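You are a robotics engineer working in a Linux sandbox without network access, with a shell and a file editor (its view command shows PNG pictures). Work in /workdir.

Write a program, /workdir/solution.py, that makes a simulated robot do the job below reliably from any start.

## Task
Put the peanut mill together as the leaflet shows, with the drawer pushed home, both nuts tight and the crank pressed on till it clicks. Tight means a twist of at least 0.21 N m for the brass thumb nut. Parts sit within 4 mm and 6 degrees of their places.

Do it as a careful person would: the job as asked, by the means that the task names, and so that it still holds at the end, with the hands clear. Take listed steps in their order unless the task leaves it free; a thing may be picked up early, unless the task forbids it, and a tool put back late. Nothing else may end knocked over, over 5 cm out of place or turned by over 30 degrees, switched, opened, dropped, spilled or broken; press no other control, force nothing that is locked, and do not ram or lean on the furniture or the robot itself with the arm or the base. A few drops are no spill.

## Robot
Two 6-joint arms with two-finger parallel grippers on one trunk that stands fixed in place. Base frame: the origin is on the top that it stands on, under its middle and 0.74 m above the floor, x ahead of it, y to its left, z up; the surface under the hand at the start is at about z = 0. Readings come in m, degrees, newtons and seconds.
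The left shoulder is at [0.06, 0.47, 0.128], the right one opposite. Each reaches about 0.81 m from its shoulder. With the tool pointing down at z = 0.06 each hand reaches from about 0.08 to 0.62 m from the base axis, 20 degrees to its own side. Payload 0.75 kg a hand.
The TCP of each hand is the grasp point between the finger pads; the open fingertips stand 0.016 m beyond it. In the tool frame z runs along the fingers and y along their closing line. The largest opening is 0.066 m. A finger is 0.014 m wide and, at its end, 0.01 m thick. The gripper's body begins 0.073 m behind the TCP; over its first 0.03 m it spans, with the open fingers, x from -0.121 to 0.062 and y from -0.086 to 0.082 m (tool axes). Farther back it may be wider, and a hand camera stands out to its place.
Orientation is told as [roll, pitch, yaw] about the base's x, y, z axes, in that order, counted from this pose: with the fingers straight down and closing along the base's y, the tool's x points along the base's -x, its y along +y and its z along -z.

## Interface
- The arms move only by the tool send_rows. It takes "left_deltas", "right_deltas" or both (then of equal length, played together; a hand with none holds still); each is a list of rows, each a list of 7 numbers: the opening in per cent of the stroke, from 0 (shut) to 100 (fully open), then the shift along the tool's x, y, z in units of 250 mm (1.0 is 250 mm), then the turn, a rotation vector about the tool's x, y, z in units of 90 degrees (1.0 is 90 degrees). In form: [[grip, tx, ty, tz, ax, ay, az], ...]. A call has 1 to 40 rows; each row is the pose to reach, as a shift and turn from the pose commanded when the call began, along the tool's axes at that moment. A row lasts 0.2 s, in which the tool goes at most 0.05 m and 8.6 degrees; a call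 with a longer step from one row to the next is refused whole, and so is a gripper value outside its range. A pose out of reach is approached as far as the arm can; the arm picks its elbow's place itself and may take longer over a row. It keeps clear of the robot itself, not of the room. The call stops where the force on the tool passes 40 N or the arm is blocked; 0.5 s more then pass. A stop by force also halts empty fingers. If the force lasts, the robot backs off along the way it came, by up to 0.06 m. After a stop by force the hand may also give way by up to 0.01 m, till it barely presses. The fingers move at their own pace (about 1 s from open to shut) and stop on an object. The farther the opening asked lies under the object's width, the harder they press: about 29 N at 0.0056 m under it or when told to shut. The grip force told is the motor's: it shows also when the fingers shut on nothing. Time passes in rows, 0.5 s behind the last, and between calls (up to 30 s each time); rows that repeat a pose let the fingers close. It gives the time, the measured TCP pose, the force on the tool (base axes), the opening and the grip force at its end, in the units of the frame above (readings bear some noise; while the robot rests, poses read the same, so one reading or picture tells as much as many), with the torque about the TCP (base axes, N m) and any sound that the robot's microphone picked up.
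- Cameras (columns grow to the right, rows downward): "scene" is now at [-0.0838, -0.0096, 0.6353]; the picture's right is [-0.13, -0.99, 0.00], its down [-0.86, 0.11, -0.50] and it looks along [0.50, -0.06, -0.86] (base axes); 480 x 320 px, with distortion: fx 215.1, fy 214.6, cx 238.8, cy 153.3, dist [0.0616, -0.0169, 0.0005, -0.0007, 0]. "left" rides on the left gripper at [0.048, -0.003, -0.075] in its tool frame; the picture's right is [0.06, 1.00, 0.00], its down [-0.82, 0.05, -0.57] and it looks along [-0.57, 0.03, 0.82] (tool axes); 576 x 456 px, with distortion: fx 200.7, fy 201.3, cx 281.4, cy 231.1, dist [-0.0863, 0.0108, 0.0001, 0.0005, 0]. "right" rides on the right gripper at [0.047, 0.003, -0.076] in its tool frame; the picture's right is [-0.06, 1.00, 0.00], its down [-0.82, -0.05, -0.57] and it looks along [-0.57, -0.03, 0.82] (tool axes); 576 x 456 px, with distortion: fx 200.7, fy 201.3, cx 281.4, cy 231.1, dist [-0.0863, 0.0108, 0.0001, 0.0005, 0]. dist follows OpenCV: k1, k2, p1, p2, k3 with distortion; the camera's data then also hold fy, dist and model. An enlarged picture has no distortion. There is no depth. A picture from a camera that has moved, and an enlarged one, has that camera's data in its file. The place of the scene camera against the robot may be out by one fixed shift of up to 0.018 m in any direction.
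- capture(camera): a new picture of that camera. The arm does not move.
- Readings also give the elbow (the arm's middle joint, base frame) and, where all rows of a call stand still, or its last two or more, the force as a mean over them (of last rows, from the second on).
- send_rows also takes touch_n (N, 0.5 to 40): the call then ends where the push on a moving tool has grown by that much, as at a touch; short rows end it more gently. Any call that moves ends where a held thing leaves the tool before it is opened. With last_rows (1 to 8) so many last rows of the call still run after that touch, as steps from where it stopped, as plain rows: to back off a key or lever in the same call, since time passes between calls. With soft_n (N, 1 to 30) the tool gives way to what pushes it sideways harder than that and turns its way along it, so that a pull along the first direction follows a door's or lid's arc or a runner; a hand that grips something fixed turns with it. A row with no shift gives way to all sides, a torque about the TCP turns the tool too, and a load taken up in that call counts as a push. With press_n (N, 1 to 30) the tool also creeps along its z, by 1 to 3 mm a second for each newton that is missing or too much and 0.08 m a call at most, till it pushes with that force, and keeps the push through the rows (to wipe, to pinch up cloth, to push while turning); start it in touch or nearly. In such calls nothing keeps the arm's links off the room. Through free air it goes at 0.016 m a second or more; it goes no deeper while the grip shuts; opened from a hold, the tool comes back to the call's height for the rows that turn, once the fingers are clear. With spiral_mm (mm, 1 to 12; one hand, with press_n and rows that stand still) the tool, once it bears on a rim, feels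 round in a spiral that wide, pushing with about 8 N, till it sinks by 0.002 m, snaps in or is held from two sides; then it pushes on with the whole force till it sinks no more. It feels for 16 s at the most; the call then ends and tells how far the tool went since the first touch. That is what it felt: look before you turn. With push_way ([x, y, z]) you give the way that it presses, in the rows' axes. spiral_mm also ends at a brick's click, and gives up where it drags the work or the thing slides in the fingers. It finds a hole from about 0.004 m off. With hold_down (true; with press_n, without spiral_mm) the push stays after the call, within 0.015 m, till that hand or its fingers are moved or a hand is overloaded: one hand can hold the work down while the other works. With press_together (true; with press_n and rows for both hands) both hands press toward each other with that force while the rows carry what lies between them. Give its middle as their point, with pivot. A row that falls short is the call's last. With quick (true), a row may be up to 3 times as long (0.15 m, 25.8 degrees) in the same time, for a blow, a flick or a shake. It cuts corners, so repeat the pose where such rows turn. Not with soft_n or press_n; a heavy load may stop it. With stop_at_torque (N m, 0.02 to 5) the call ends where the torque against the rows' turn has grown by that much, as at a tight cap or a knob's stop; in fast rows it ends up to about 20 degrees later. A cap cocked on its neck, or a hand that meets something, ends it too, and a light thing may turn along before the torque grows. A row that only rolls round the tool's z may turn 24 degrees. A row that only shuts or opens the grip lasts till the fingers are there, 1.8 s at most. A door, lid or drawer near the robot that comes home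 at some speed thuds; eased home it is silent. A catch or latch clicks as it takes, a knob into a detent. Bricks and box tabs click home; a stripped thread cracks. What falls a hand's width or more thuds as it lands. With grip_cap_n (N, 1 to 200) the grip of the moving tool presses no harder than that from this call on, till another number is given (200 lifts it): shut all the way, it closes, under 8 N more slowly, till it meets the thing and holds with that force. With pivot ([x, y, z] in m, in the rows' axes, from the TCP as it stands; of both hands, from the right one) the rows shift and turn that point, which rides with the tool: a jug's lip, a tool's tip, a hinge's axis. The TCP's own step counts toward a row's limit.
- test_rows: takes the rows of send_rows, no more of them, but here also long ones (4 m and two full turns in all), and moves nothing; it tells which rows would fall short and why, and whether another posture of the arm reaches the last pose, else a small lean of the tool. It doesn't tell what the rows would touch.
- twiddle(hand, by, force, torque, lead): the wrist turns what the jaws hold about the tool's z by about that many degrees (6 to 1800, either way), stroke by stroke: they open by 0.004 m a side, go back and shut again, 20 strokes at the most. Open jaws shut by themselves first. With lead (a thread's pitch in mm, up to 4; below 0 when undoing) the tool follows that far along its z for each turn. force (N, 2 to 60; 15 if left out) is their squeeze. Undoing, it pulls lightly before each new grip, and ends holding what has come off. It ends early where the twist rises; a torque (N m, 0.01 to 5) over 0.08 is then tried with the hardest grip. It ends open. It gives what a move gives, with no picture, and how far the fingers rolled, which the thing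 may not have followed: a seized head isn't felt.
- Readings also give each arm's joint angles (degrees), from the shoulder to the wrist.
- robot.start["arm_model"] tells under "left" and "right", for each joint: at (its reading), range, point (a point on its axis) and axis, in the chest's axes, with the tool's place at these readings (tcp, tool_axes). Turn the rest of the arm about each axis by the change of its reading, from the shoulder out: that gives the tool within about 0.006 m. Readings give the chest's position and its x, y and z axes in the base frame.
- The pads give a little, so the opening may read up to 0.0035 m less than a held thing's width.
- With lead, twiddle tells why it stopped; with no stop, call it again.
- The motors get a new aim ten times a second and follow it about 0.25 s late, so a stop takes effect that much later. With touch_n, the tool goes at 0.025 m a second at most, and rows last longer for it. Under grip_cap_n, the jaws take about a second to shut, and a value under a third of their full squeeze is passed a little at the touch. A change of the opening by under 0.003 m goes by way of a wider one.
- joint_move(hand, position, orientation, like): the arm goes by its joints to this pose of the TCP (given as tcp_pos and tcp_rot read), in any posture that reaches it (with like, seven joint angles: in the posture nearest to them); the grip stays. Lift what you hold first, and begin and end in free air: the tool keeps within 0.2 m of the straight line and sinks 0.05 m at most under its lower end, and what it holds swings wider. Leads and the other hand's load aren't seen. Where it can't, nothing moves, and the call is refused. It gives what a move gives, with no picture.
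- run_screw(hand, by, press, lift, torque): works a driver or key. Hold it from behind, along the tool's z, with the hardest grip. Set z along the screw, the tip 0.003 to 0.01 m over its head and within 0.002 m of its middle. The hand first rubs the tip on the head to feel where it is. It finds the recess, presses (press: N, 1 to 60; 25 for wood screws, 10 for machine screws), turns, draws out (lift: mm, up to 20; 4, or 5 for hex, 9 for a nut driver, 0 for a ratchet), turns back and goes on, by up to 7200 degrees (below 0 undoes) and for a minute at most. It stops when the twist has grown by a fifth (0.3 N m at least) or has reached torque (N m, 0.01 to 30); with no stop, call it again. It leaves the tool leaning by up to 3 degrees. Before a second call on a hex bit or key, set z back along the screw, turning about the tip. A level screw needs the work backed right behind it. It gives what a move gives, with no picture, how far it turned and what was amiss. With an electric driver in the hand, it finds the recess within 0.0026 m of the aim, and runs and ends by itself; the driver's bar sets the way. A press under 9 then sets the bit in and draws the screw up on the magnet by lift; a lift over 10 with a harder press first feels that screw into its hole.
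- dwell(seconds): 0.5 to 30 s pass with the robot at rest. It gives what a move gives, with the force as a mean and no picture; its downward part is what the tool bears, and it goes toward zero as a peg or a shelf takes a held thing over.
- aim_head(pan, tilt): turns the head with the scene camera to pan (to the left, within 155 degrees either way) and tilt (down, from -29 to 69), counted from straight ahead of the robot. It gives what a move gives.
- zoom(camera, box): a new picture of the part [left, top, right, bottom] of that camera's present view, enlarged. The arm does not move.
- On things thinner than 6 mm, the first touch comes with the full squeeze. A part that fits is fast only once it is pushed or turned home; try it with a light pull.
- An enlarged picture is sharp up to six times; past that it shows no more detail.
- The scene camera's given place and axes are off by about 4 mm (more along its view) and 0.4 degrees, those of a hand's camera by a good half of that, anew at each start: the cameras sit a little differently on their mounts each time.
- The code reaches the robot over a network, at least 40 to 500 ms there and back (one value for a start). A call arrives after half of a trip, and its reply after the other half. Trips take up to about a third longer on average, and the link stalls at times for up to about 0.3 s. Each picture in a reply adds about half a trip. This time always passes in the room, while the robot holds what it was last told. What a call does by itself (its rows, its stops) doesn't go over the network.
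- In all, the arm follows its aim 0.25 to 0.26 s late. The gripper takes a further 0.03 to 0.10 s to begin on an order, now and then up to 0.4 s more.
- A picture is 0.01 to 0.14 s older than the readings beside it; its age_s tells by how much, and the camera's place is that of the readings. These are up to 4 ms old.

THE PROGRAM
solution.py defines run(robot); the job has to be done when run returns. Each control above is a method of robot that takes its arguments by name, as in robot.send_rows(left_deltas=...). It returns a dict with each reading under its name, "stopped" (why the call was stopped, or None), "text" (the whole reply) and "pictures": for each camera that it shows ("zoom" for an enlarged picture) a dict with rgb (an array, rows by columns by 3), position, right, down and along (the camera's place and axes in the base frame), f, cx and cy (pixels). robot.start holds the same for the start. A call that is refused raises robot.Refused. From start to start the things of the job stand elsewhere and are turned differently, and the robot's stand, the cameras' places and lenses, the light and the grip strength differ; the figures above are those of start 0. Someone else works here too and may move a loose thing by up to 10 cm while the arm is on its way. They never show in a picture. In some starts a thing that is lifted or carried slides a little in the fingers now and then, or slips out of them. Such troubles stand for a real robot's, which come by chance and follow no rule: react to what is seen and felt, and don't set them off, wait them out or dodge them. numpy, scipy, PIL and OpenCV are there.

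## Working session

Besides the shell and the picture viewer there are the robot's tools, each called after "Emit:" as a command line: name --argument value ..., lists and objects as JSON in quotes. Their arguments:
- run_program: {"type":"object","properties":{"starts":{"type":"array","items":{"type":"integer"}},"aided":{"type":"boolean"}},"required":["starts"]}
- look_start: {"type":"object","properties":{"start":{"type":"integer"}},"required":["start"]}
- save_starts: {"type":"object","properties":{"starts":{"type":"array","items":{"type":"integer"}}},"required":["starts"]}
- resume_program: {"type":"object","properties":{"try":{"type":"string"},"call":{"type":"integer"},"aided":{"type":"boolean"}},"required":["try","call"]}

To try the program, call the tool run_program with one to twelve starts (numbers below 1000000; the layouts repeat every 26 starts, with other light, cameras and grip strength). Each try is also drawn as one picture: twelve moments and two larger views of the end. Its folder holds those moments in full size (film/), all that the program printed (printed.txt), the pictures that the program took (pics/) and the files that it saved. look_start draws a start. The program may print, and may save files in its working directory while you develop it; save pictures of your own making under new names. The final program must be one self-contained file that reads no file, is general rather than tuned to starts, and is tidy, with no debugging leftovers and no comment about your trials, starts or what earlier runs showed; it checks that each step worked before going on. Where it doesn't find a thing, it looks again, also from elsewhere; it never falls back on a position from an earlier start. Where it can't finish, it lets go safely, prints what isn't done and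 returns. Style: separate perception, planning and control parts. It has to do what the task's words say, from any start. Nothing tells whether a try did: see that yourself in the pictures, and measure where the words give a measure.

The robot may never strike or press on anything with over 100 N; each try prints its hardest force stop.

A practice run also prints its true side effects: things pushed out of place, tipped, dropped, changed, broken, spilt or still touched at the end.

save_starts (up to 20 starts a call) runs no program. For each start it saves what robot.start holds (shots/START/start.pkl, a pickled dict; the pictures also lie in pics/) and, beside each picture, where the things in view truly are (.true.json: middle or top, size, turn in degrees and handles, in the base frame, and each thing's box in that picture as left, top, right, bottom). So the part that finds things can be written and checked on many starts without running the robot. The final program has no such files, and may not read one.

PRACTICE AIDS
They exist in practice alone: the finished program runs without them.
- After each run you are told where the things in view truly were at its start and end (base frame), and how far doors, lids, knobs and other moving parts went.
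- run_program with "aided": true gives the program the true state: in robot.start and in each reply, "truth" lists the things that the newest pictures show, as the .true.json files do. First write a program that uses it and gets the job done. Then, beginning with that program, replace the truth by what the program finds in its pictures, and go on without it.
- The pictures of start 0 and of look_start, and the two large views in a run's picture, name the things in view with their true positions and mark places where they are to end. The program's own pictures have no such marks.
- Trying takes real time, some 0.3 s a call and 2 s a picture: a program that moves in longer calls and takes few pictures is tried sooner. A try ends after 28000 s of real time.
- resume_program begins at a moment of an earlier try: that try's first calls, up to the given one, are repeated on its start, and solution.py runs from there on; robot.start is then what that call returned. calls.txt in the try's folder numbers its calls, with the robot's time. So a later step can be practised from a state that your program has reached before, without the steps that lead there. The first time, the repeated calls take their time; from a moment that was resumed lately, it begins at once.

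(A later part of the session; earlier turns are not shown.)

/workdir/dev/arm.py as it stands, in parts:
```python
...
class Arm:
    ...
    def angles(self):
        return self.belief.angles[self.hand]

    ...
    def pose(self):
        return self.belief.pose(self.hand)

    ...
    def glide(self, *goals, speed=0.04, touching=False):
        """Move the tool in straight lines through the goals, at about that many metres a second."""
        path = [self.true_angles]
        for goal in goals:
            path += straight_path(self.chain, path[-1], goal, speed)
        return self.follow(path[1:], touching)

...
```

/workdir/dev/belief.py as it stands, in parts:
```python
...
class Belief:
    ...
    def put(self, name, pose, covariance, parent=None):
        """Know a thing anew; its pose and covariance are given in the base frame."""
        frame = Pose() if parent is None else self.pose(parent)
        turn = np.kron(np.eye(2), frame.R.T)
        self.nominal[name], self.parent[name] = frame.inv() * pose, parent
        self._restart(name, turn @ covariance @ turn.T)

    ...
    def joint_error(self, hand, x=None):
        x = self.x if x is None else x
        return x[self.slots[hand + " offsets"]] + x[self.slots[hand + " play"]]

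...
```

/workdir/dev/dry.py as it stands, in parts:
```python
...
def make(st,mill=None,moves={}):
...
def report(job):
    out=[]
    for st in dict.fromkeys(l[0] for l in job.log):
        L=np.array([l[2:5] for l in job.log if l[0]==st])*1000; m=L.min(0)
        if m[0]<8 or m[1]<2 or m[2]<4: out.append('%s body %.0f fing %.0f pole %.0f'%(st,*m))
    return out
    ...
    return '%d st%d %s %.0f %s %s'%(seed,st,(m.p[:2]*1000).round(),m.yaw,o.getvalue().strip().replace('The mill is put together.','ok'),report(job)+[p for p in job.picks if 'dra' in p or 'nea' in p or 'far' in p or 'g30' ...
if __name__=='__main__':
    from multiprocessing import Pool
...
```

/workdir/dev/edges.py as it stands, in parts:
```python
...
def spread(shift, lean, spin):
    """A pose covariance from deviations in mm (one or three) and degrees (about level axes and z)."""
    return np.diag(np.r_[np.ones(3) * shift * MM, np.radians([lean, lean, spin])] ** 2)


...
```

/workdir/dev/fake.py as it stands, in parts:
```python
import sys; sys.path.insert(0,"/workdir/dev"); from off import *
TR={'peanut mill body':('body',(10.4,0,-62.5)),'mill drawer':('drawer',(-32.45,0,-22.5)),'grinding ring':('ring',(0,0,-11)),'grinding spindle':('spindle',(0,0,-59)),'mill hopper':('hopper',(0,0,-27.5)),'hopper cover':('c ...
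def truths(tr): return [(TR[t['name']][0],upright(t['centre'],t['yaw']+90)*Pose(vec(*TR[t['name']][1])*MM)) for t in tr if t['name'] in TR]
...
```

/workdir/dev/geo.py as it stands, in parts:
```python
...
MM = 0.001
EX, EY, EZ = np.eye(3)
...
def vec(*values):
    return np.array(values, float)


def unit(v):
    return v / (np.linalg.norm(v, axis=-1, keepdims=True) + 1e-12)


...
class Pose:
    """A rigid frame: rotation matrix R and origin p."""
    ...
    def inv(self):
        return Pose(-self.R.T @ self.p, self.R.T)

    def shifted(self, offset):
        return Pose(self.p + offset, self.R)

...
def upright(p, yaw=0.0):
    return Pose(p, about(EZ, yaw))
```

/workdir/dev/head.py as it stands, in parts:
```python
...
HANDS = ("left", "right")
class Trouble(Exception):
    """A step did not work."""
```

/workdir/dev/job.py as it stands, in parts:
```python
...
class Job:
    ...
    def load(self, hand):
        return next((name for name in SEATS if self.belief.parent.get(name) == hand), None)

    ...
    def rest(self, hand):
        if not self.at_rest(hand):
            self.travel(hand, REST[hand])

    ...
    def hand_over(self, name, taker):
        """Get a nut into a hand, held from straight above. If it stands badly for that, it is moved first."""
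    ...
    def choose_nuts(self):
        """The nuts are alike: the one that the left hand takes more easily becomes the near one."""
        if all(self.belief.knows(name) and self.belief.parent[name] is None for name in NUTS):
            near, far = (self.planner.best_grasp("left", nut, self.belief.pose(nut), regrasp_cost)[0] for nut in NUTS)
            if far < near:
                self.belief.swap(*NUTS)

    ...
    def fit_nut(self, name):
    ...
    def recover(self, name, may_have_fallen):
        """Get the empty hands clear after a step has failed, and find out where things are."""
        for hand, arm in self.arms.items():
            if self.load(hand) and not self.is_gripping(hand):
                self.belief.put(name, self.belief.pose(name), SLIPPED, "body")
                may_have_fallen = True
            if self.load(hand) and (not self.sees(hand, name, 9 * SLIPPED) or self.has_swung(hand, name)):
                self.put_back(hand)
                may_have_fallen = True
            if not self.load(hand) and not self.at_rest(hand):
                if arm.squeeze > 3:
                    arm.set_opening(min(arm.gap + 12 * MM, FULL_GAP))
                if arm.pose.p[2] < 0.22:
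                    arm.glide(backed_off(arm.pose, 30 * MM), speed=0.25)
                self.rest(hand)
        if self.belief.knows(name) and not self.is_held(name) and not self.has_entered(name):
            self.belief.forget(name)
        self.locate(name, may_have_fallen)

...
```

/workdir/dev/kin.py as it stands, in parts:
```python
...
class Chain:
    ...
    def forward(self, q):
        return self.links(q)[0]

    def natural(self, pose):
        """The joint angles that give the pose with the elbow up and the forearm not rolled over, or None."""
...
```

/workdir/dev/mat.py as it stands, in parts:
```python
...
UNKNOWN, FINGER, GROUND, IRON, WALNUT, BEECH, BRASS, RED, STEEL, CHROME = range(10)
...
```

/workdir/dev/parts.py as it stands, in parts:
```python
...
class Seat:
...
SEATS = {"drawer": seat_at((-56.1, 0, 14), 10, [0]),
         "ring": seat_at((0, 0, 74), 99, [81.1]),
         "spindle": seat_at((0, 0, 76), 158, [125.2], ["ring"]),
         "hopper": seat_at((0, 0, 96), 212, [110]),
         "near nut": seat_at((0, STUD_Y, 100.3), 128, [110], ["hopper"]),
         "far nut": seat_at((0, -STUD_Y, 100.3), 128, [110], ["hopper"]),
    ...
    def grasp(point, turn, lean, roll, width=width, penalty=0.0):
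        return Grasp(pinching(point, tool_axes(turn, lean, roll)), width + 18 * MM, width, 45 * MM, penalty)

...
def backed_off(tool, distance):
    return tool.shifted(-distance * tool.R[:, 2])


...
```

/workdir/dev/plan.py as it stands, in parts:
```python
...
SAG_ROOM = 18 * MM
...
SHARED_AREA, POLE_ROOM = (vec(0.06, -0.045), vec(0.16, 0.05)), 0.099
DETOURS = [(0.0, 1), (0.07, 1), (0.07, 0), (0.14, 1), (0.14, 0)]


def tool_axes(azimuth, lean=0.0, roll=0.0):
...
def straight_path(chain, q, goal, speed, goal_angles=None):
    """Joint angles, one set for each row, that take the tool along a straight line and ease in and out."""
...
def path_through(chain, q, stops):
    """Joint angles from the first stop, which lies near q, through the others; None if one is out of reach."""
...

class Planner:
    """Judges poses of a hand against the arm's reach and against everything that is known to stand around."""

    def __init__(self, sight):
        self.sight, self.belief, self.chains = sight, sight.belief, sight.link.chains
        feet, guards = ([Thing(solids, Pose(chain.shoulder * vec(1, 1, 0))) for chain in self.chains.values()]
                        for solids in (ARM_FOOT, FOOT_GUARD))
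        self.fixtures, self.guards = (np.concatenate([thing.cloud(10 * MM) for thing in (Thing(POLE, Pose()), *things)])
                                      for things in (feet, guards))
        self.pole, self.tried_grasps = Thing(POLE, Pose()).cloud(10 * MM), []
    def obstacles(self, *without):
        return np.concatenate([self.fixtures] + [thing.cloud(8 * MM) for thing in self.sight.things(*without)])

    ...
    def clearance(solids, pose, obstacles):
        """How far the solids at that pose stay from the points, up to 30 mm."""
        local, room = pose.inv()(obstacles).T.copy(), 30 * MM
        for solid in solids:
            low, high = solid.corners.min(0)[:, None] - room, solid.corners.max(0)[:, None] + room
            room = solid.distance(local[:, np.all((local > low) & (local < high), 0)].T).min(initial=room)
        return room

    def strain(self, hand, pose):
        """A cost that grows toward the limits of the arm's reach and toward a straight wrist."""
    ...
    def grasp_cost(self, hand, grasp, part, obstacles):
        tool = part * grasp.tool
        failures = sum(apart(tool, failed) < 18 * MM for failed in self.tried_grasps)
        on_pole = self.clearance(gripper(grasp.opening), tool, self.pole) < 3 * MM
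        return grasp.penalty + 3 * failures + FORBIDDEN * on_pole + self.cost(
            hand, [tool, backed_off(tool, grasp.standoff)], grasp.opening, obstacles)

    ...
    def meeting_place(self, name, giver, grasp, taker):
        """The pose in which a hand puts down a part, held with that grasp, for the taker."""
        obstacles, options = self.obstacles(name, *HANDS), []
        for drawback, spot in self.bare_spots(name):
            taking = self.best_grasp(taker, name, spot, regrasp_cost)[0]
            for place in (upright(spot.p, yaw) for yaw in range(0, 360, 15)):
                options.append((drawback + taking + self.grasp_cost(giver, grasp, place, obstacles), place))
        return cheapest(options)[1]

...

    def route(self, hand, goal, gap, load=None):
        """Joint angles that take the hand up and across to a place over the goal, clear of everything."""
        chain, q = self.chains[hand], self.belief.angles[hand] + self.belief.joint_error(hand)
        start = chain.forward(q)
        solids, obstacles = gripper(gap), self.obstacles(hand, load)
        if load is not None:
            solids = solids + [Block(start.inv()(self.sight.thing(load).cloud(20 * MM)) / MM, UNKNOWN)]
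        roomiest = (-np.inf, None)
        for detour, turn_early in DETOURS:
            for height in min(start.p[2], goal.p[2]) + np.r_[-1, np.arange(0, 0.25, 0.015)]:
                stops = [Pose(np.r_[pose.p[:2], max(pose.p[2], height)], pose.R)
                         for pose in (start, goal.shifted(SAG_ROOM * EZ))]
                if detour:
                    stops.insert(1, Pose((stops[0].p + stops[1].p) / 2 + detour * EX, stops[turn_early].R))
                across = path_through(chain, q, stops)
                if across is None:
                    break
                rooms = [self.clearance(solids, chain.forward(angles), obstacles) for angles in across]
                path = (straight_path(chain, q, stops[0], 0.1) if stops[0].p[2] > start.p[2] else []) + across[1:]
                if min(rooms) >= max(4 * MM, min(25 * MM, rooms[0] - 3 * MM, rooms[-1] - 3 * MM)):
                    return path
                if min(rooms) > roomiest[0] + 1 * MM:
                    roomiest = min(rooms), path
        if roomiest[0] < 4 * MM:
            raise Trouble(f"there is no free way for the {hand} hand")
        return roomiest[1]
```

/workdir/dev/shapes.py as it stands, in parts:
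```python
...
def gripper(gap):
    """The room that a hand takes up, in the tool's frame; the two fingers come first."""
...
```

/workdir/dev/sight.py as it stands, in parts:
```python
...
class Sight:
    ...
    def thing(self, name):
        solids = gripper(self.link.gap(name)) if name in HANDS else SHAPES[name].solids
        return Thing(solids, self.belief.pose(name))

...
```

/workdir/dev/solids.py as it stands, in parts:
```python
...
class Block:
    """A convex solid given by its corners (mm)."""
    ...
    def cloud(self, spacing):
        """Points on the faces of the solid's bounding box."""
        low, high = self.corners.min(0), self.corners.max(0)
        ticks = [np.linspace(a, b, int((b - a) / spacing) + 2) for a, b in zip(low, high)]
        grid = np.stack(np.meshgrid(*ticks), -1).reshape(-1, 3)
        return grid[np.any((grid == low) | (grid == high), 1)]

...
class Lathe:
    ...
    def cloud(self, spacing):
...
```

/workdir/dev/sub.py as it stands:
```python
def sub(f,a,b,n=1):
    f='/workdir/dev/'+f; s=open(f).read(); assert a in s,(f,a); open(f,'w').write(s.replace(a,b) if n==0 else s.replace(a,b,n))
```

```bash
cd /workdir; tail -50 runs/057_start21/calls.txt | tr '\n' ';'; ls runs/057_start21/pics/*.png | tail -24 | xargs -n1 basename | tr '\n' ' '; cat dev/arm.py dev/kin.py dev/link.py; cat > /tmp/a.py <<'E'
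import cv2,glob,sys,numpy as np
fs=sorted(glob.glob('/workdir/runs/057_start21/pics/*.png'))[-20:]
M=np.zeros((4*300,5*400,3),np.uint8)
for k,f in enumerate(fs):
    i=cv2.resize(cv2.imread(f),(400,300)); cv2.putText(i,f.split('/')[-1][:3],(5,25),0,.8,(0,255,255),2); r,c=divmod(k,5); M[r*300:r*300+300,c*400:c*400+400]=i
cv2.imwrite('/tmp/m.png',M)
E
python3 /tmp/a.py
```

```text
133 377.2 s zoom;134 379.7 s send_rows;135 381.2 s send_rows;136 383.2 s send_rows;137 386.9 s send_rows;138 388.4 s send_rows;139 388.4 s zoom;140 392.5 s send_rows;141 392.6 s zoom;142 396.2 s send_rows;143 396.3 s zoom;144 399.8 s send_rows;145 411.0 s send_rows;146 421.0 s send_rows;147 431.0 s send_rows;148 440.5 s send_rows;149 449.4 s send_rows;150 459.0 s send_rows;151 469.1 s send_rows;152 479.2 s send_rows;153 489.3 s send_rows;154 498.9 s send_rows;155 507.9 s send_rows;156 511.5 s send_rows;157 513.5 s send_rows;158 516.6 s send_rows;159 518.4 s send_rows;160 520.6 s send_rows;161 522.0 s send_rows;162 525.2 s send_rows;163 526.4 s send_rows;164 528.6 s send_rows;165 528.7 s zoom;166 538.5 s send_rows;167 540.5 s send_rows;168 540.6 s zoom;169 543.1 s send_rows;170 543.2 s zoom;171 546.2 s send_rows;172 547.6 s send_rows;173 549.6 s send_rows;174 549.7 s zoom;175 567.5 s send_rows;176 569.9 s send_rows;177 570.0 s zoom;178 571.9 s send_rows;179 574.0 s send_rows;180 575.4 s send_rows;181 577.1 s send_rows;182 579.5 s send_rows;123_zoom.png 127_zoom.png 129_zoom.png 136_zoom.png 137_zoom.png 140_zoom.png 141_zoom.png 143_zoom.png 144_zoom.png 147_zoom.png 148_zoom.png 150_zoom.png 151_zoom.png 154_zoom.png 160_zoom.png 162_zoom.png 169_zoom.png 171_zoom.png 173_zoom.png 200_zoom.png 203_zoom.png 205_zoom.png 209_zoom.png 213_zoom.png # ----------------------------------------------------------------------------
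# Control: moving an arm
# ----------------------------------------------------------------------------
FULL_GAP = 66 * MM
TREMOR = np.radians(0.16)
ROLL_STEP = 23.0


def dead_band(chain, q):
    """How far a command has to lead each joint before it moves; the shoulder's grows with the load on it."""
    points = chain.links(q)[1]
    return np.radians([0.31, 0.05 + 1.5 * np.linalg.norm((points[4] - points[1])[:2]), 0.45, 0.18, 0.18, 0.23])


class Friction:
    """Learns each soft joint's sag and the size of its dead band from moves in free air (a Kalman filter)."""

    def __init__(self):
        self.sag, self.scale = np.zeros(6), np.ones(6)
        self.P = np.array([np.diag([np.radians(0.4), 0.2]) ** 2] * 6)

    def loosen(self, sag, scale=0.0):
        self.P[:, 0, 0] += np.radians(sag) ** 2
        self.P[:, 1, 1] += scale ** 2

    def learn(self, lead, sense, band):
        """Take in by how much the command leads the joints at the end of a move."""
        surprise = lead - self.sag - sense * band * self.scale
        H, noise = np.c_[np.ones(6), sense * band], (TREMOR + band * (1 - np.abs(sense))) ** 2
        if np.any(surprise ** 2 > 16 * (np.einsum("ja,jab,jb->j", H, self.P, H) + noise)):
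            self.loosen(np.degrees(surprise))
        PH = np.einsum("jab,jb->ja", self.P, H)
        gain = PH / (np.sum(H * PH, 1) + noise)[:, None]
        self.scale = np.clip(self.scale + gain[:, 1] * surprise, 0.5, 1.8)
        self.sag = self.sag + gain[:, 0] * surprise
        self.P -= gain[:, :, None] * PH[:, None, :]


class Arm:
    """One arm. Poses given to it are true ones: it allows for the joints' offsets and for their friction."""

    def __init__(self, link, hand):
        self.link, self.hand = link, hand
        self.belief, self.chain = link.belief, link.chains[hand]
        self.friction, self.sense = Friction(), np.zeros(6)
        self.aim = self.angles.copy()
        self.opening = FULL_GAP

    @property
    def angles(self):
        return self.belief.angles[self.hand]

    @property
    def true_angles(self):
        return self.angles + self.belief.joint_error(self.hand)

    @property
    def pose(self):
        return self.belief.pose(self.hand)

    @property
    def gap(self):
        return self.link.gap(self.hand)

    @property
    def squeeze(self):
        return self.link.readings[self.hand + "_grip_force"]

    @property
    def is_pressing(self):
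        """Whether the force on the tool is more than the joints' friction accounts for."""
        return np.linalg.norm(self.link.readings[self.hand + "_force"]) > 12

    def send(self, poses, openings=None, **options):
        """Send rows, given as poses relative to the commanded pose."""
        grips = np.clip(100 * np.array(openings or [self.opening] * len(poses)) / FULL_GAP, 0, 100)
        rows = [np.r_[grip, pose.p / 0.25, rotvec_of(pose.R) / (np.pi / 2)].tolist()
                for grip, pose in zip(grips, poses)]
        return self.link.call("send_rows", **{self.hand + "_deltas": rows}, **options)

    def set_opening(self, opening):
        self.opening = opening
        self.friction.loosen(0.15)
        return self.send([Pose()] * 2)

    def lead(self, q):
        return self.friction.sag + self.sense * self.friction.scale * dead_band(self.chain, q)

    def forget_aim(self):
        """A stop sets the command to the measured pose."""
        self.friction.loosen(0.3)
        self.aim = self.angles.copy()

    def check(self, reply):
        if reply["stopped"]:
            self.forget_aim()
            raise Trouble(f"the {self.hand} arm was stopped: {reply['stopped']}")
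        if "out of reach" in reply["text"]:
            self.forget_aim()
            raise Trouble(f"the {self.hand} arm fell short")

    def follow(self, path, touching=False, **options):
        """Go through the true joint angles of the path."""
        targets = np.array(path) - self.belief.joint_error(self.hand)
        before, commands = self.angles.copy(), []
        for previous, target in zip([before, *targets], targets):
            self.sense = np.clip(self.sense + (target - previous) / (0.4 * TREMOR), -1, 1)
            commands.append(target + self.lead(target))
        commands = self._subdivided(commands) + commands[-1:]
        for first in range(0, len(commands), 40):
            part, origin = commands[first:first + 40], self.chain.forward(self.aim).inv()
            reply = self.send([origin * self.chain.forward(q) for q in part], **options)
            self.aim = part[-1]
            self.check(reply)
        moved = np.linalg.norm(self.angles - before)
        self.friction.loosen(0.9 * moved, 0.06 * moved)
        if not touching:
            self.friction.learn(self.aim - self.angles, self.sense, dead_band(self.chain, self.angles))
        return reply

    def _subdivided(self, commands):
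        """The commands with more put between them where a step would be too long for one row."""
        result = []
        for a, b in zip([self.aim, *commands], commands):
            step = self.chain.forward(b).minus(self.chain.forward(a))
            pieces = int(max(np.linalg.norm(step[:3]) / 0.042, np.linalg.norm(step[3:]) / 0.13)) + 1
            result += list(np.linspace(a, b, pieces + 1)[1:])
        return result

    def glide(self, *goals, speed=0.04, touching=False):
        """Move the tool in straight lines through the goals, at about that many metres a second."""
        path = [self.true_angles]
        for goal in goals:
            path += straight_path(self.chain, path[-1], goal, speed)
        return self.follow(path[1:], touching)

    def settle(self, goal, tolerance=1.6 * MM, speed=0.04):
        """Move to a pose in free air and correct it a few times."""
        for _ in range(3):
            if apart(self.pose, goal) > tolerance:
                self.glide(goal, speed=speed)

    def roll(self, pose, *steps):
        """Aim at the pose and roll the wrist by each (degrees, opening) of the steps, the fingers moving first.

        Rolling shakes the other joints' friction loose, so their commands get no lead.
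        """
        q = self.chain.inverse(pose, self.true_angles)
        if q is None:
            raise Trouble("a pose is out of reach")
        self.sense, free = np.zeros(6), steps[-1][1] > self.gap or len(steps) > 1
        start = np.r_[(q - self.belief.joint_error(self.hand) + self.lead(q))[:5], self.aim[5]]
        shift = self.chain.forward(self.aim).inv() * self.chain.forward(start)
        rows, openings, turned = [Pose()], [steps[0][1]], 0.0
        for degrees, self.opening in steps:
            angles = np.linspace(turned, turned + degrees, int(np.ceil(abs(degrees) / ROLL_STEP)) + 1)
            rows += [shift * Pose(R=about(EZ, angle)) for angle in (*angles, angles[-1])]
            openings += [self.opening] * (len(angles) + 1)
            turned = angles[-1]
        reply = self.send(rows, openings)
        way = np.sign(self.chain.links(start)[2][5] @ self.chain.forward(start).R[:, 2])
        self.aim = start + np.eye(6)[5] * way * np.radians(turned)
        self.check(reply)
        if free:
            lead = np.r_[(self.aim - self.angles)[:5], self.friction.sag[5]]
            self.friction.loosen(0.1)
            self.friction.learn(lead, self.sense, dead_band(self.chain, q))

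    def twist_until(self, torque, degrees):
        """Shut the fingers and roll the wrist, by so many degrees at most. Returns whether it met that torque."""
        angles, self.opening = np.linspace(0, degrees, int(degrees / 7) + 2), 0.0
        reply = self.send([Pose(R=about(EZ, angle)) for angle in (0, *angles)], stop_at_torque=torque)
        if reply["stopped"]:
            self.forget_aim()
        else:
            self.aim = self.chain.inverse(self.chain.forward(self.aim) * Pose(R=about(EZ, degrees)), self.angles)
        return "torque" in (reply["stopped"] or "")
# ----------------------------------------------------------------------------
# Planning: arm kinematics
# ----------------------------------------------------------------------------
class Chain:
    """Forward and inverse kinematics of one arm, in the base frame, with six joint angles in radians."""

    MOVING = [0, 1, 3, 4, 5, 6]

    def __init__(self, start, hand):
        model = start["arm_model"][hand]
        chest = Pose(start["chest position"], Rotation.from_matrix(np.array(start["chest axes"]).T).as_matrix())
        self.rest = np.radians(model["at"])[self.MOVING]
        self.limits = np.radians(model["range"])[self.MOVING]
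        self.points = chest(np.array(model["point"])[self.MOVING])
        self.axes = unit(np.array(model["axis"])[self.MOVING] @ chest.R.T)
        self.tool = chest * Pose(model["tcp"], Rotation.from_matrix(np.array(model["tool_axes"]).T).as_matrix())
        self.shoulder = self.points[1]

    def links(self, q):
        """The tool's pose and each joint's point and axis."""
        R, p = np.eye(3), np.zeros(3)
        points, axes = np.zeros((6, 3)), np.zeros((6, 3))
        for j, angle in enumerate(q - self.rest):
            points[j], axes[j] = R @ self.points[j] + p, R @ self.axes[j]
            R = R @ rot(angle * self.axes[j])
            p = points[j] - R @ self.points[j]
        return Pose(p, R) * self.tool, points, axes

    def forward(self, q):
        return self.links(q)[0]

    def natural(self, pose):
        """The joint angles that give the pose with the elbow up and the forearm not rolled over, or None."""
        wrist = pose.p - 0.2 * pose.R[:, 2] - self.shoulder
        q = np.radians([0, 0, 90, 0, 70, 0])
        q[0] = np.arctan2(wrist[1], wrist[0]) * np.sign(self.axes[0, 2])
        tool, _, axes = self.links(q)
        q[5] = rotvec_of(rot_between(pose.R[:, 2], tool.R[:, 2]) @ pose.R @ tool.R.T) @ axes[5]
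        return self.inverse(pose, q)

    def inverse(self, pose, q):
        """The joint angles nearest to q that give the pose, or None."""
        scale = vec(1, 1, 1, 0.2, 0.2, 0.2)
        low, high = np.minimum(self.limits[:, 0] + 0.02, q - 0.005), np.maximum(self.limits[:, 1] - 0.02, q + 0.005)
        for _ in range(40):
            tool, points, axes = self.links(q)
            error = pose.minus(tool) * scale
            if np.linalg.norm(error) < 1e-6:
                return q if np.all((q > low) & (q < high)) else None
            J = (np.hstack([np.cross(axes, tool.p - points), axes]) * scale).T
            step = np.linalg.solve(J.T @ J + 1e-6 * np.eye(6), J.T @ error)
            q = q + step * min(1.0, 0.4 / np.abs(step).max())
        return None


def read_pose(readings, hand):
    turn = Rotation.from_euler("xyz", readings[hand + "_tcp_rot"], degrees=True).as_matrix()
    return Pose(readings[hand + "_tcp_pos"], turn @ TOOL_DOWN)
# ----------------------------------------------------------------------------
# Control: the link to the robot
# ----------------------------------------------------------------------------
class Link:
    """Makes the robot's calls and passes the newest joint readings on to the belief."""

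    def __init__(self, robot):
        self.robot, self.readings, self.sounds = robot, robot.start, ""
        self.chains = {hand: Chain(robot.start, hand) for hand in HANDS}
        self.belief = Belief(self.chains, {hand: self._angles(hand) for hand in HANDS})

    def _angles(self, hand):
        """The joint readings, refined by the finer reading of the tool's pose."""
        rough = np.radians(self.readings[hand + "_joint angles"])[Chain.MOVING]
        fine = self.chains[hand].inverse(read_pose(self.readings, hand), rough)
        return rough if fine is None or np.abs(fine - rough).max() > 0.05 else fine

    def call(self, name, **arguments):
        try:
            reply = getattr(self.robot, name)(**arguments)
        except self.robot.Refused as refusal:
            raise Trouble(f"the robot refused a call: {refusal}") from refusal
        if "clock" in reply:
            self.readings = reply
            self.sounds += "".join(line for line in reply["text"].splitlines() if line.startswith("heard"))
            for hand in HANDS:
                self.belief.read_joints(hand, self._angles(hand))
        return reply

    @property
    def has_clicked(self):
        return "snap" in self.sounds or "click" in self.sounds

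    def gap(self, hand):
        return self.readings[hand + "_finger_gap"]
```

View /tmp/m.png

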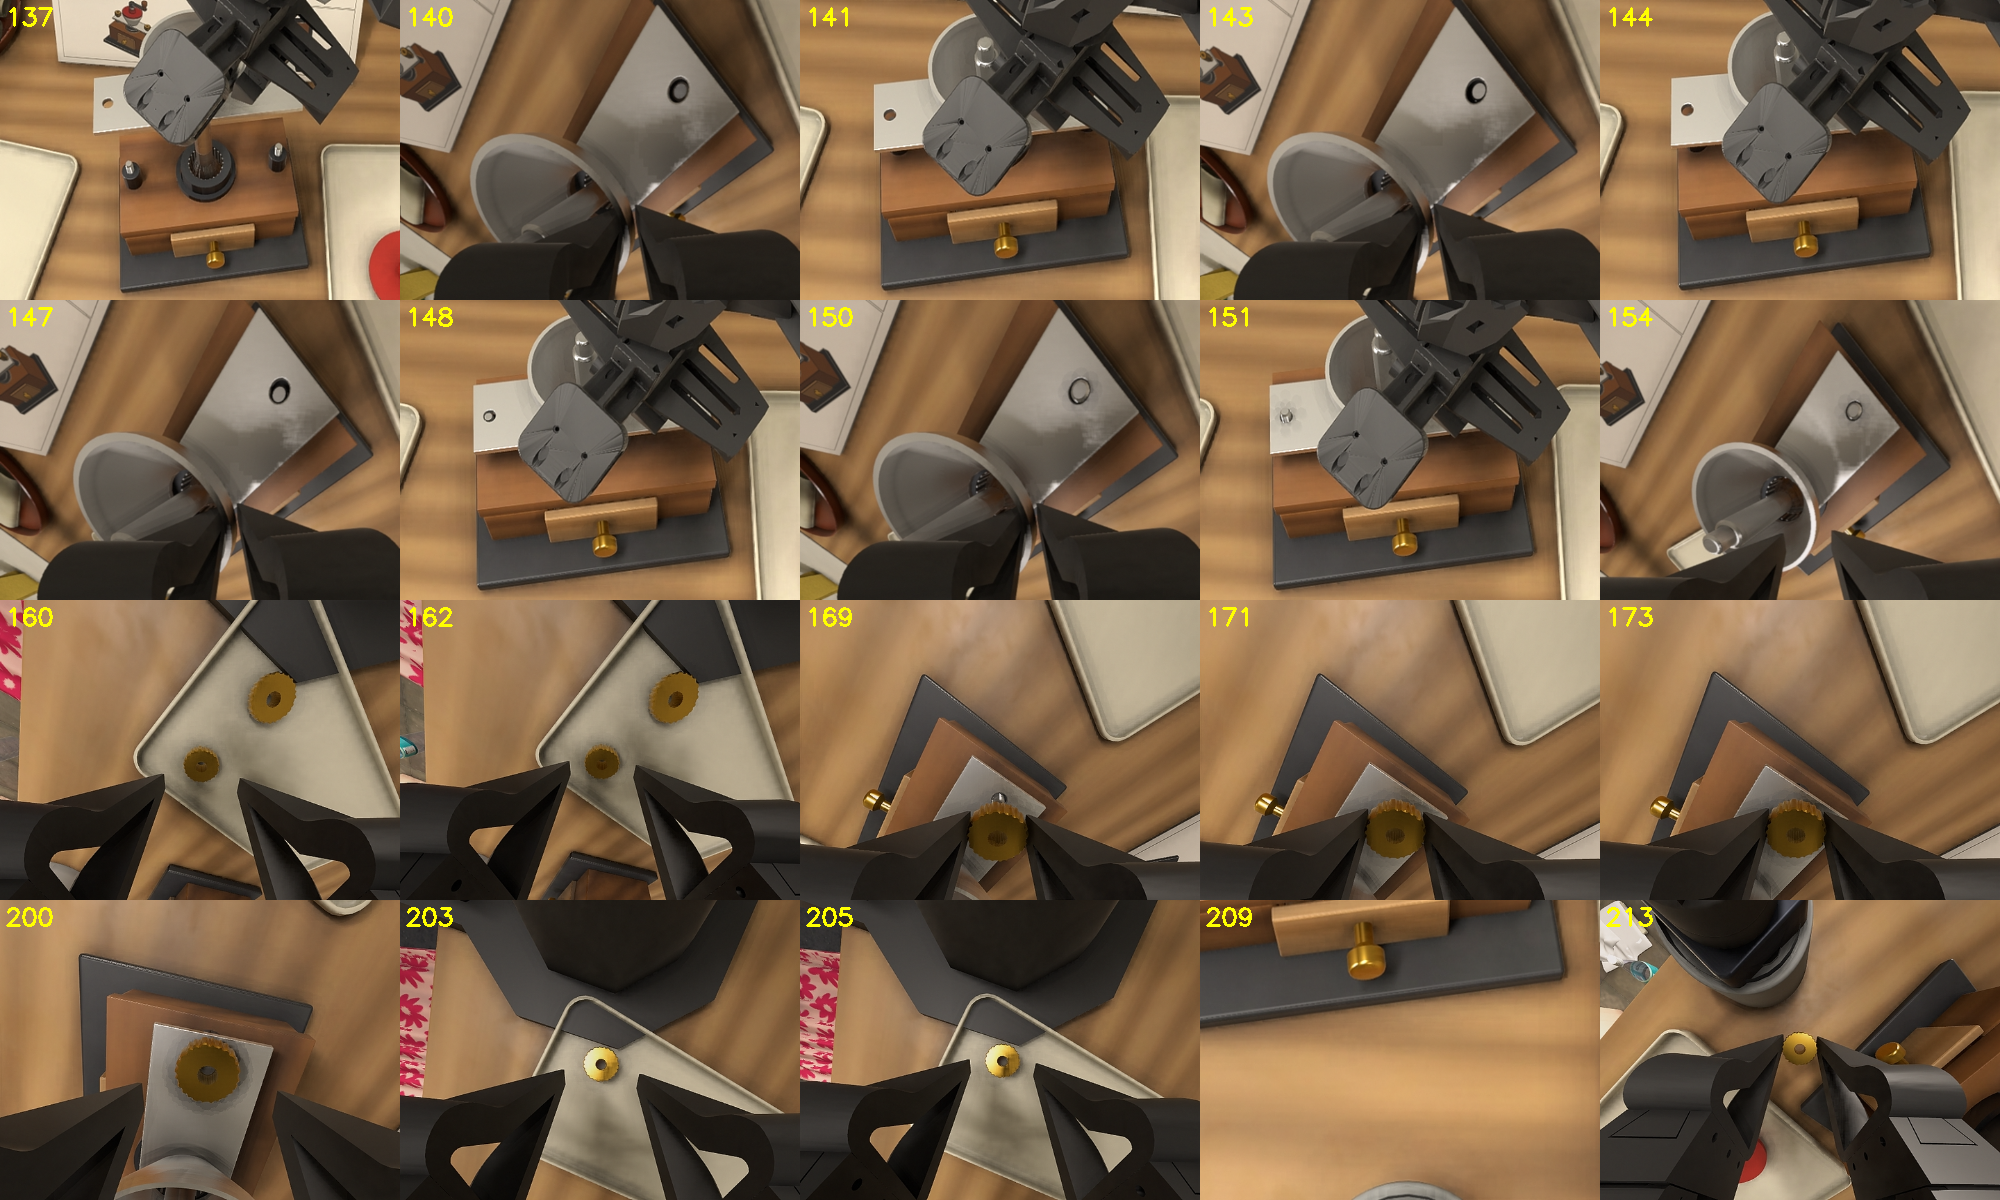

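View /workdir/runs/057_start21/film.png

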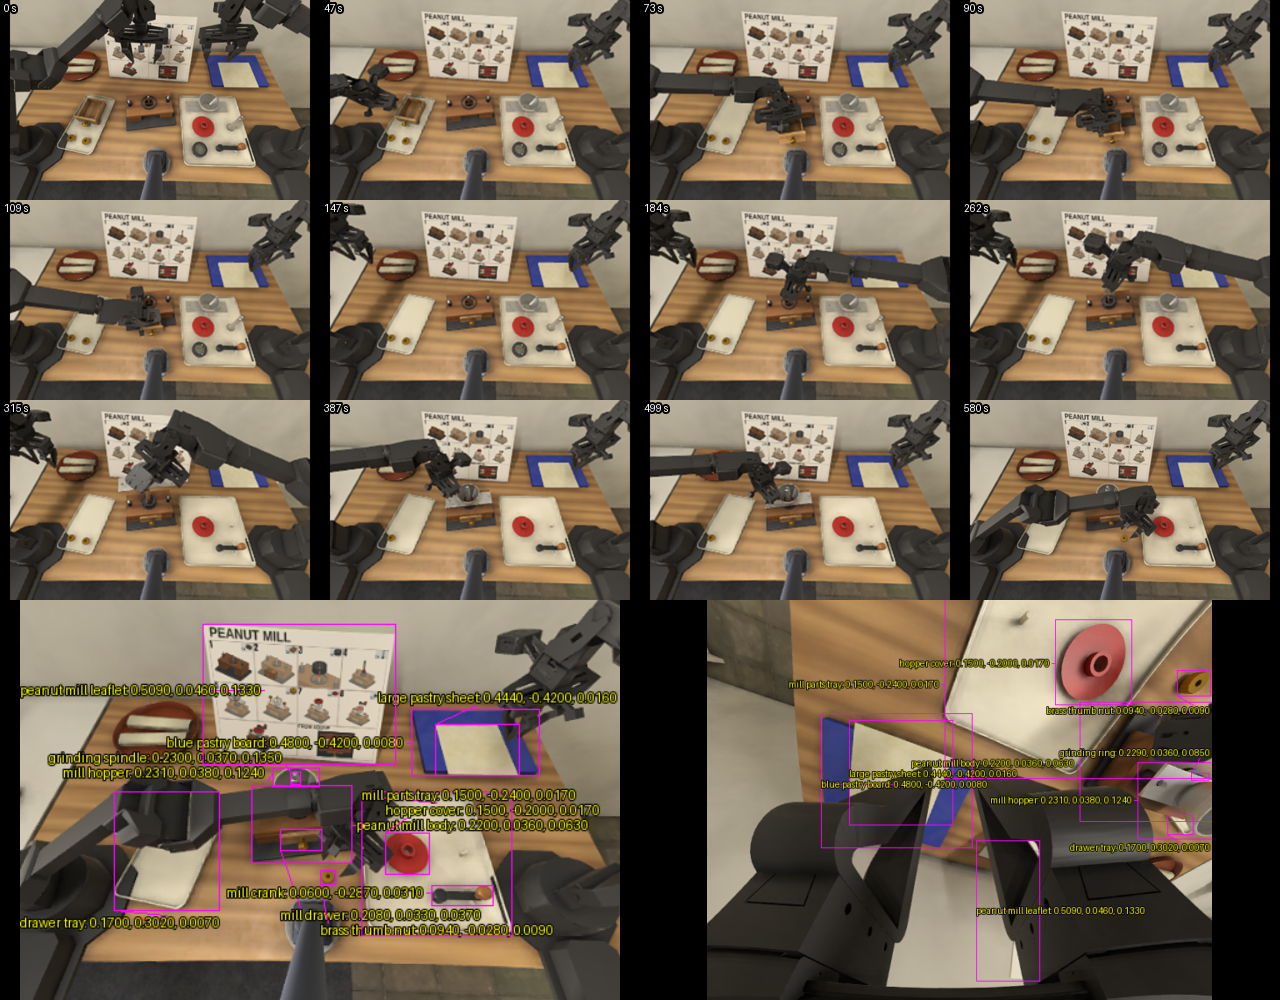

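```bash
cd /workdir; export OMP_NUM_THREADS=1 OPENBLAS_NUM_THREADS=1; cat dev/fake.py; cat > /tmp/a.py <<'E'
import sys; sys.path.insert(0,"/workdir/dev"); from dry import *
import json
j=json.load(open('/workdir/runs/057_start21/pics/213_zoom.json')); print({k:v for k,v in j.items() if k in('position','along','right','down')})
mv={'near nut':Pose((.08,.288,.004)),'far nut':Pose((.093,.351,.004))}
job=make(0,upright((.230,.037,0),8),mv); b=job.belief
for n in ('ring','spindle','hopper','drawer','near nut'): b.put(n,b.pose('body')*SEATS[n].place,spread(1,1,1),'body'); job.done.append(n)
job.calibrated=set(HANDS); job.step='far nut'
for h in HANDS: job.rest(h)
mp=job.planner.meeting_place
def spy(name,giver,grasp,taker):
    p=mp(name,giver,grasp,taker); t=p*grasp.tool; ch=job.planner.chains[giver]
    print('place',p6(p),'lean',180-t.lean,'z',t.R[:,2],'q',np.degrees(ch.natural(t)).round(),np.degrees(ch.natural(backed_off(t,.045))).round(),'cost',job.planner.grasp_cost(giver,grasp,p,job.planner.obstacles(name,*HANDS)))
    for h in (.03,.06,.1,.15): q=ch.natural(backed_off(t,.045).shifted(h*EZ)); print(h,q if q is None else np.degrees(q).round())
    return p
job.planner.meeting_place=spy
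try: job.hand_over('far nut','right')
except Trouble: traceback.print_exc()
print(job.picks,report(job)); print(np.degrees(job.planner.chains['left'].limits).round())
E
python3 /tmp/a.py
```

```text
import sys; sys.path.insert(0,"/workdir/dev"); from off import *
TR={'peanut mill body':('body',(10.4,0,-62.5)),'mill drawer':('drawer',(-32.45,0,-22.5)),'grinding ring':('ring',(0,0,-11)),'grinding spindle':('spindle',(0,0,-59)),'mill hopper':('hopper',(0,0,-27.5)),'hopper cover':('cover',(0,0,-13)),'brass thumb nut':('near nut',(0,0,-9)),'mill crank':('crank',(0,35.2,-27))}
def truths(tr): return [(TR[t['name']][0],upright(t['centre'],t['yaw']+90)*Pose(vec(*TR[t['name']][1])*MM)) for t in tr if t['name'] in TR]
class Fake:
    Refused=KeyError
    def __init__(s,st):
        s.start=pickle.load(open(f'/workdir/shots/{st}/start.pkl','rb')); t=json.load(open(f'/workdir/shots/{st}/pics/000_scene.true.json'))
        s.truth=truths(t if isinstance(t,list) else t.get('things') or t.get('truth'))
    def zoom(s,camera,box):
        p=s.start['pictures'][camera]; v=View(p); k=v.size[0]/(box[2]-box[0]); W,H=v.size.astype(int)
        q={a:p[a] for a in ('position','right','down','along')}; q.update(f=v.f[0]*k,cx=(v.centre[0]-box[0])*k,cy=(v.centre[1]-box[1])*k,rgb=np.zeros((H,W,3),np.uint8))
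        z=View(q); uv=np.stack(np.meshgrid(np.arange(W),np.arange(H)),-1).reshape(-1,2)
        m=v.project(z.pose.p+z.rays(uv)).reshape(H,W,2).astype(np.float32)
        q['rgb']=cv2.remap(np.ascontiguousarray(v.rgb),m,None,cv2.INTER_CUBIC,borderMode=cv2.BORDER_REPLICATE); return dict(pictures=dict(zoom=q))
STARTS=sorted(int(s) for s in os.listdir('/workdir/shots'))
{'position': [0.0838, -0.0234, 0.1418], 'right': [0.6635, 0.7477, 0.0235], 'down': [0.7241, -0.6498, 0.2308], 'along': [0.1879, -0.1361, -0.9727]}
place [ 95. -30.   0.] [ 0.  0. 30.] lean 21.99999999999997 z [-0.26  0.26 -0.93] q [81. 51. 52. 13. 96. 35.] [ 80.  53.  38.  13. 106.  36.] cost 7.768958176301181
0.03 [ 80.  54.  32.  13. 112.  38.]
0.06 [ 80.  57.  19.  14. 121.  40.]
0.1 None
0.15 None
['lfar c4.0 g5 l22', 'rfar[ 95. -30.] c0.7 g10 l0'] ['far nut body 4 fing 0 pole 100']
[[-175.  175.]
 [-104.   70.]
 [   2.  178.]
 [-175.  175.]
 [-105.  126.]
 [-175.  175.]]
```

```bash
cd /workdir/dev; export OMP_NUM_THREADS=1 OPENBLAS_NUM_THREADS=1; python3 - <<'E'
from sub import sub
s=open('plan.py').read()
i=s.index('    def route(self, hand, goal, gap, load=None):')
new='''    def route(self, hand, goal, gap, load=None):
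        """Joint angles that take the hand to a place over the goal. An arm too stretched to rise is drawn in first."""
        chain, q = self.chains[hand], self.belief.angles[hand] + self.belief.joint_error(hand)
        start = chain.forward(q)
        solids, obstacles = gripper(gap), self.obstacles(hand, load)
        if load is not None:
            solids = solids + [Block(start.inv()(self.sight.thing(load).cloud(20 * MM)) / MM, UNKNOWN)]

        def room_at(angles):
            return self.clearance(solids, chain.forward(angles), obstacles)

        inward = unit((chain.shoulder - start.p) * vec(1, 1, 0))
        for distance, rise in RETREATS:
            with suppress(Trouble):
                stop = start.shifted(distance * inward + rise * EZ)
                retreat = straight_path(chain, q, stop, 0.06) if distance else []
                if all(room_at(angles) > 4 * MM for angles in retreat):
                    return retreat + path_across(chain, [q, *retreat][-1], goal, room_at)
        raise Trouble(f"there is no free way for the {hand} hand")
'''
s=s[:i]+new
s=s.replace('''class Planner:
''','''def path_across(chain, q, goal, room_at):
    """Joint angles that take the hand up and across to a place over the goal, no higher than it needs for room."""
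    start, roomiest = chain.forward(q), (-np.inf, None)
    for detour, turn_early in DETOURS:
        for height in min(start.p[2], goal.p[2]) + np.r_[-1, np.arange(0, 0.25, 0.015)]:
            stops = [Pose(np.r_[pose.p[:2], max(pose.p[2], height)], pose.R)
                     for pose in (start, goal.shifted(SAG_ROOM * EZ))]
            if detour:
                stops.insert(1, Pose((stops[0].p + stops[1].p) / 2 + detour * EX, stops[turn_early].R))
            across = path_through(chain, q, stops)
            if across is None:
                break
            rooms = [room_at(angles) for angles in across]
            path = (straight_path(chain, q, stops[0], 0.1) if stops[0].p[2] > start.p[2] else []) + across[1:]
            if min(rooms) >= max(4 * MM, min(25 * MM, rooms[0] - 3 * MM, rooms[-1] - 3 * MM)):
                return path
            if min(rooms) > roomiest[0] + 1 * MM:
                roomiest = min(rooms), path
    if roomiest[0] < 4 * MM:
        raise Trouble("there is no free way across")
    return roomiest[1]


class Planner:
''')
s=s.replace('''DETOURS = [(0.0, 1), (0.07, 1), (0.07, 0), (0.14, 1), (0.14, 0)]
''','''DETOURS = [(0.0, 1), (0.07, 1), (0.07, 0), (0.14, 1), (0.14, 0)]
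RETREATS = [(0.0, 0.0), (0.04, 0.05), (0.04, 0.025), (0.08, 0.08), (0.08, 0.04)]
''')
old='''                options.append((drawback + taking + self.grasp_cost(giver, grasp, place, obstacles), place))
'''
assert old in s
s=s.replace(old,'''                leaving = self.strain(giver, backed_off(place * grasp.tool, grasp.standoff).shifted(50 * MM * EZ))
                options.append((drawback + taking + leaving + self.grasp_cost(giver, grasp, place, obstacles), place))
''')
open('plan.py','w').write(s)
sub('job.py','''                if arm.pose.p[2] < 0.22:
                    arm.glide(backed_off(arm.pose, 30 * MM), speed=0.25)
''','''                if arm.pose.p[2] < 0.22 and arm.chain.natural(backed_off(arm.pose, 60 * MM)) is not None:
                    arm.glide(backed_off(arm.pose, 30 * MM), speed=0.25)
''')
E
cd ..; sed -n 1,40p dev/belief.py
cat > /tmp/f.py <<'E'
import sys; sys.path.insert(0,"/workdir/dev"); from dry import *
def case(seed):
    r=np.random.default_rng(seed)
    if seed<6: mill=upright((.230,.037,0),8); nuts=[vec(.08,.288,.004),vec(.093,.351,.004)]
    else:
        mill=upright((r.uniform(.22,.25),r.uniform(.025,.075),0),r.uniform(-15,15))
        T=upright((r.uniform(.115,.225),r.uniform(.27,.33),.004),r.uniform(-12,12)); nuts=[T(vec(-.085,-.032,0)),T(vec(-.085,.032,0))]
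    job=make(0,mill,{'near nut':Pose(nuts[0]),'far nut':Pose(nuts[1])}); b=job.belief
    job.choose_nuts()
    for n in ('ring','spindle','hopper','drawer'): b.put(n,b.pose('body')*SEATS[n].place,spread(1,1,1),'body'); job.done.append(n)
    job.calibrated=set(HANDS); job.step='near nut'; used=[]
    for h in HANDS: job.rest(h)
    if seed<6:   # old placing, a little further out
        job.planner.meeting_place=lambda *a: upright((.095,-.028-.004*seed,0),30)
    pa=off.path_across
    def spy(*a):
        try: return pa(*a)
        except Trouble: used.append('x'); raise
    off.path_across=spy
    try:
        job.fit_nut('near nut'); job.step='far nut'; job.fit_nut('far nut'); job.rest('right'); res='ok'
    except Trouble as e: res='FAIL %s %s'%(e,[f.name for f in traceback.extract_tb(e.__traceback__)][1:])
    off.path_across=pa
    return '%d %s %.0f %s %s %s elbow %.0f %s %s'%(seed,(mill.p[:2]*1000).round(),mill.yaw,(np.array(nuts)[:,:2]*1000).round().ravel(),res,''.join(used),min(l[5][2] for l in job.log),job.picks,report(job))
if __name__=='__main__':
    from multiprocessing import Pool
    with Pool(2) as p:
        for s in p.imap(case,range(int(sys.argv[1]),int(sys.argv[2]))): print(s,flush=True)
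E
timeout 200 python3 /tmp/f.py 0 30
```

```text
# ----------------------------------------------------------------------------
# Perception: what is known of the parts, the cameras and the arms
# ----------------------------------------------------------------------------
JOINT_OFFSETS = np.radians([0.7, 0.7, 0.8, 2.0, 1.5, 4.0])
JOINT_PLAY = np.radians(0.2)
MODEL_ERROR = spread(0.15, 0.12, 0.12)


class Belief:
    """A Kalman filter in which every entry has six numbers.

    Parts and cameras are nudges of a pose in their parent's frame (the base, a hand or the mill).
    Each arm has the lasting offsets of its joints, and their play, which changes as they move.
    """

    def __init__(self, chains, angles):
        self.chains, self.angles = chains, dict(angles)
        self.slots, self.nominal, self.parent = {}, {}, {}
        self.x, self.P = np.zeros(0), np.zeros((0, 0))
        for hand in HANDS:
            self._restart(hand + " offsets", np.diag(JOINT_OFFSETS ** 2))
            self._restart(hand + " play", np.eye(6) * JOINT_PLAY ** 2)

    def _restart(self, name, covariance):
        if name not in self.slots:
            self.slots[name] = slice(len(self.x), len(self.x) + 6)
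            self.x, self.P = np.pad(self.x, (0, 6)), np.pad(self.P, (0, 6))
        slot = self.slots[name]
        self.x[slot] = self.P[slot, :] = self.P[:, slot] = 0
        self.P[slot, slot] = covariance

    def put(self, name, pose, covariance, parent=None):
        """Know a thing anew; its pose and covariance are given in the base frame."""
        frame = Pose() if parent is None else self.pose(parent)
        turn = np.kron(np.eye(2), frame.R.T)
        self.nominal[name], self.parent[name] = frame.inv() * pose, parent
        self._restart(name, turn @ covariance @ turn.T)

    def loosen(self, name, covariance):
        """Allow for a thing having moved in its parent's frame."""
0 [230.  37.] 8 [ 80. 288.  93. 351.] ok  elbow 24 ['lnea c0.0 g30 l0', 'lfar c4.0 g5 l22', 'rfar[ 95. -28.] c0.7 g8 l0'] ['far nut body 4 fing 0 pole 100']
1 [230.  37.] 8 [ 80. 288.  93. 351.] ok  elbow 13 ['lnea c0.0 g30 l0', 'lfar c4.0 g5 l22', 'rfar[ 95. -32.] c0.9 g10 l0'] ['far nut body 5 fing 0 pole 100']
2 [230.  37.] 8 [ 80. 288.  93. 351.] FAIL there is no free way for the left hand ['fit_nut', 'hand_over', 'rest', 'travel', 'route'] x elbow 30 ['lnea c0.0 g30 l0', 'lfar c4.0 g5 l22'] ['far nut body 4 fing 0 pole 100']
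3 [230.  37.] 8 [ 80. 288.  93. 351.] ok x elbow 25 ['lnea c0.0 g30 l0', 'lfar c4.0 g5 l22', 'rfar[ 95. -40.] c1.1 g15 l0'] ['far nut body 4 fing 0 pole 100']
4 [230.  37.] 8 [ 80. 288.  93. 351.] ok x elbow 15 ['lnea c0.0 g30 l0', 'lfar c4.0 g5 l22', 'rfar[ 95. -44.] c0.7 g30 l0'] ['far nut body 4 fing 0 pole 100']
5 [230.  37.] 8 [ 80. 288.  93. 351.] FAIL there is no free way for the left hand ['fit_nut', 'hand_over', 'put_down', 'travel', 'route'] x elbow 78 ['lnea c0.0 g30 l0', 'lfar c4.0 g5 l22'] ['far nut body 26 fing 0 pole 100']
6 [236.  42.] -4 [ 73. 293.  70. 356.] ok  elbow 33 ['lnea c0.0 g30 l0', 'lfar c17.2 g-1 l22', 'rfar[100.   0.] c1.8 g6 l0'] ['far nut body 4 fing -2 pole 100']
7 [239.  70.] 8 [ 61. 243.  51. 306.] ok  elbow 21 ['lnea c0.0 g30 l0', 'lfar c0.1 g28 l0', 'rfar[100. -30.] c0.1 g12 l0'] []
8 [230.  74.] -5 [115. 294. 118. 358.] ok  elbow 29 ['lnea c0.0 g30 l0', 'lfar c3.7 g7 l22', 'rfar[ 90. -45.] c1.9 g30 l0'] ['far nut body 10 fing 1 pole 100']
9 [246.  39.] 3 [122. 267. 111. 330.] ok  elbow 21 ['lnea c0.0 g30 l0', 'lfar c0.2 g13 l0', 'rfar[100. -30.] c0.1 g12 l0'] []
10 [249.  35.] 10 [ 43. 282.  52. 345.] ok  elbow 30 ['lnea c0.0 g18 l0', 'lfar c4.1 g6 l22', 'rfar[95. 45.] c0.5 g8 l0'] ['far nut body 4 fing -0 pole 100']
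11 [224.  50.] 3 [ 40. 232.  29. 295.] ok  elbow 22 ['lnea c0.0 g30 l0', 'lfar c0.0 g30 l0', 'rfar[ 95. -30.] c0.6 g10 l0'] []
12 [228.  72.] -9 [ 47. 269.  54. 332.] ok  elbow 45 ['lnea c0.0 g30 l0', 'lfar c0.6 g11 l12', 'rfar[ 90. -45.] c1.9 g30 l0'] []
13 [246.  68.] 9 [ 66. 227.  54. 290.] ok  elbow 45 ['lnea c0.0 g30 l0', 'lfar c0.0 g30 l0', 'rfar[105.   0.] c0.1 g11 l0'] []
```

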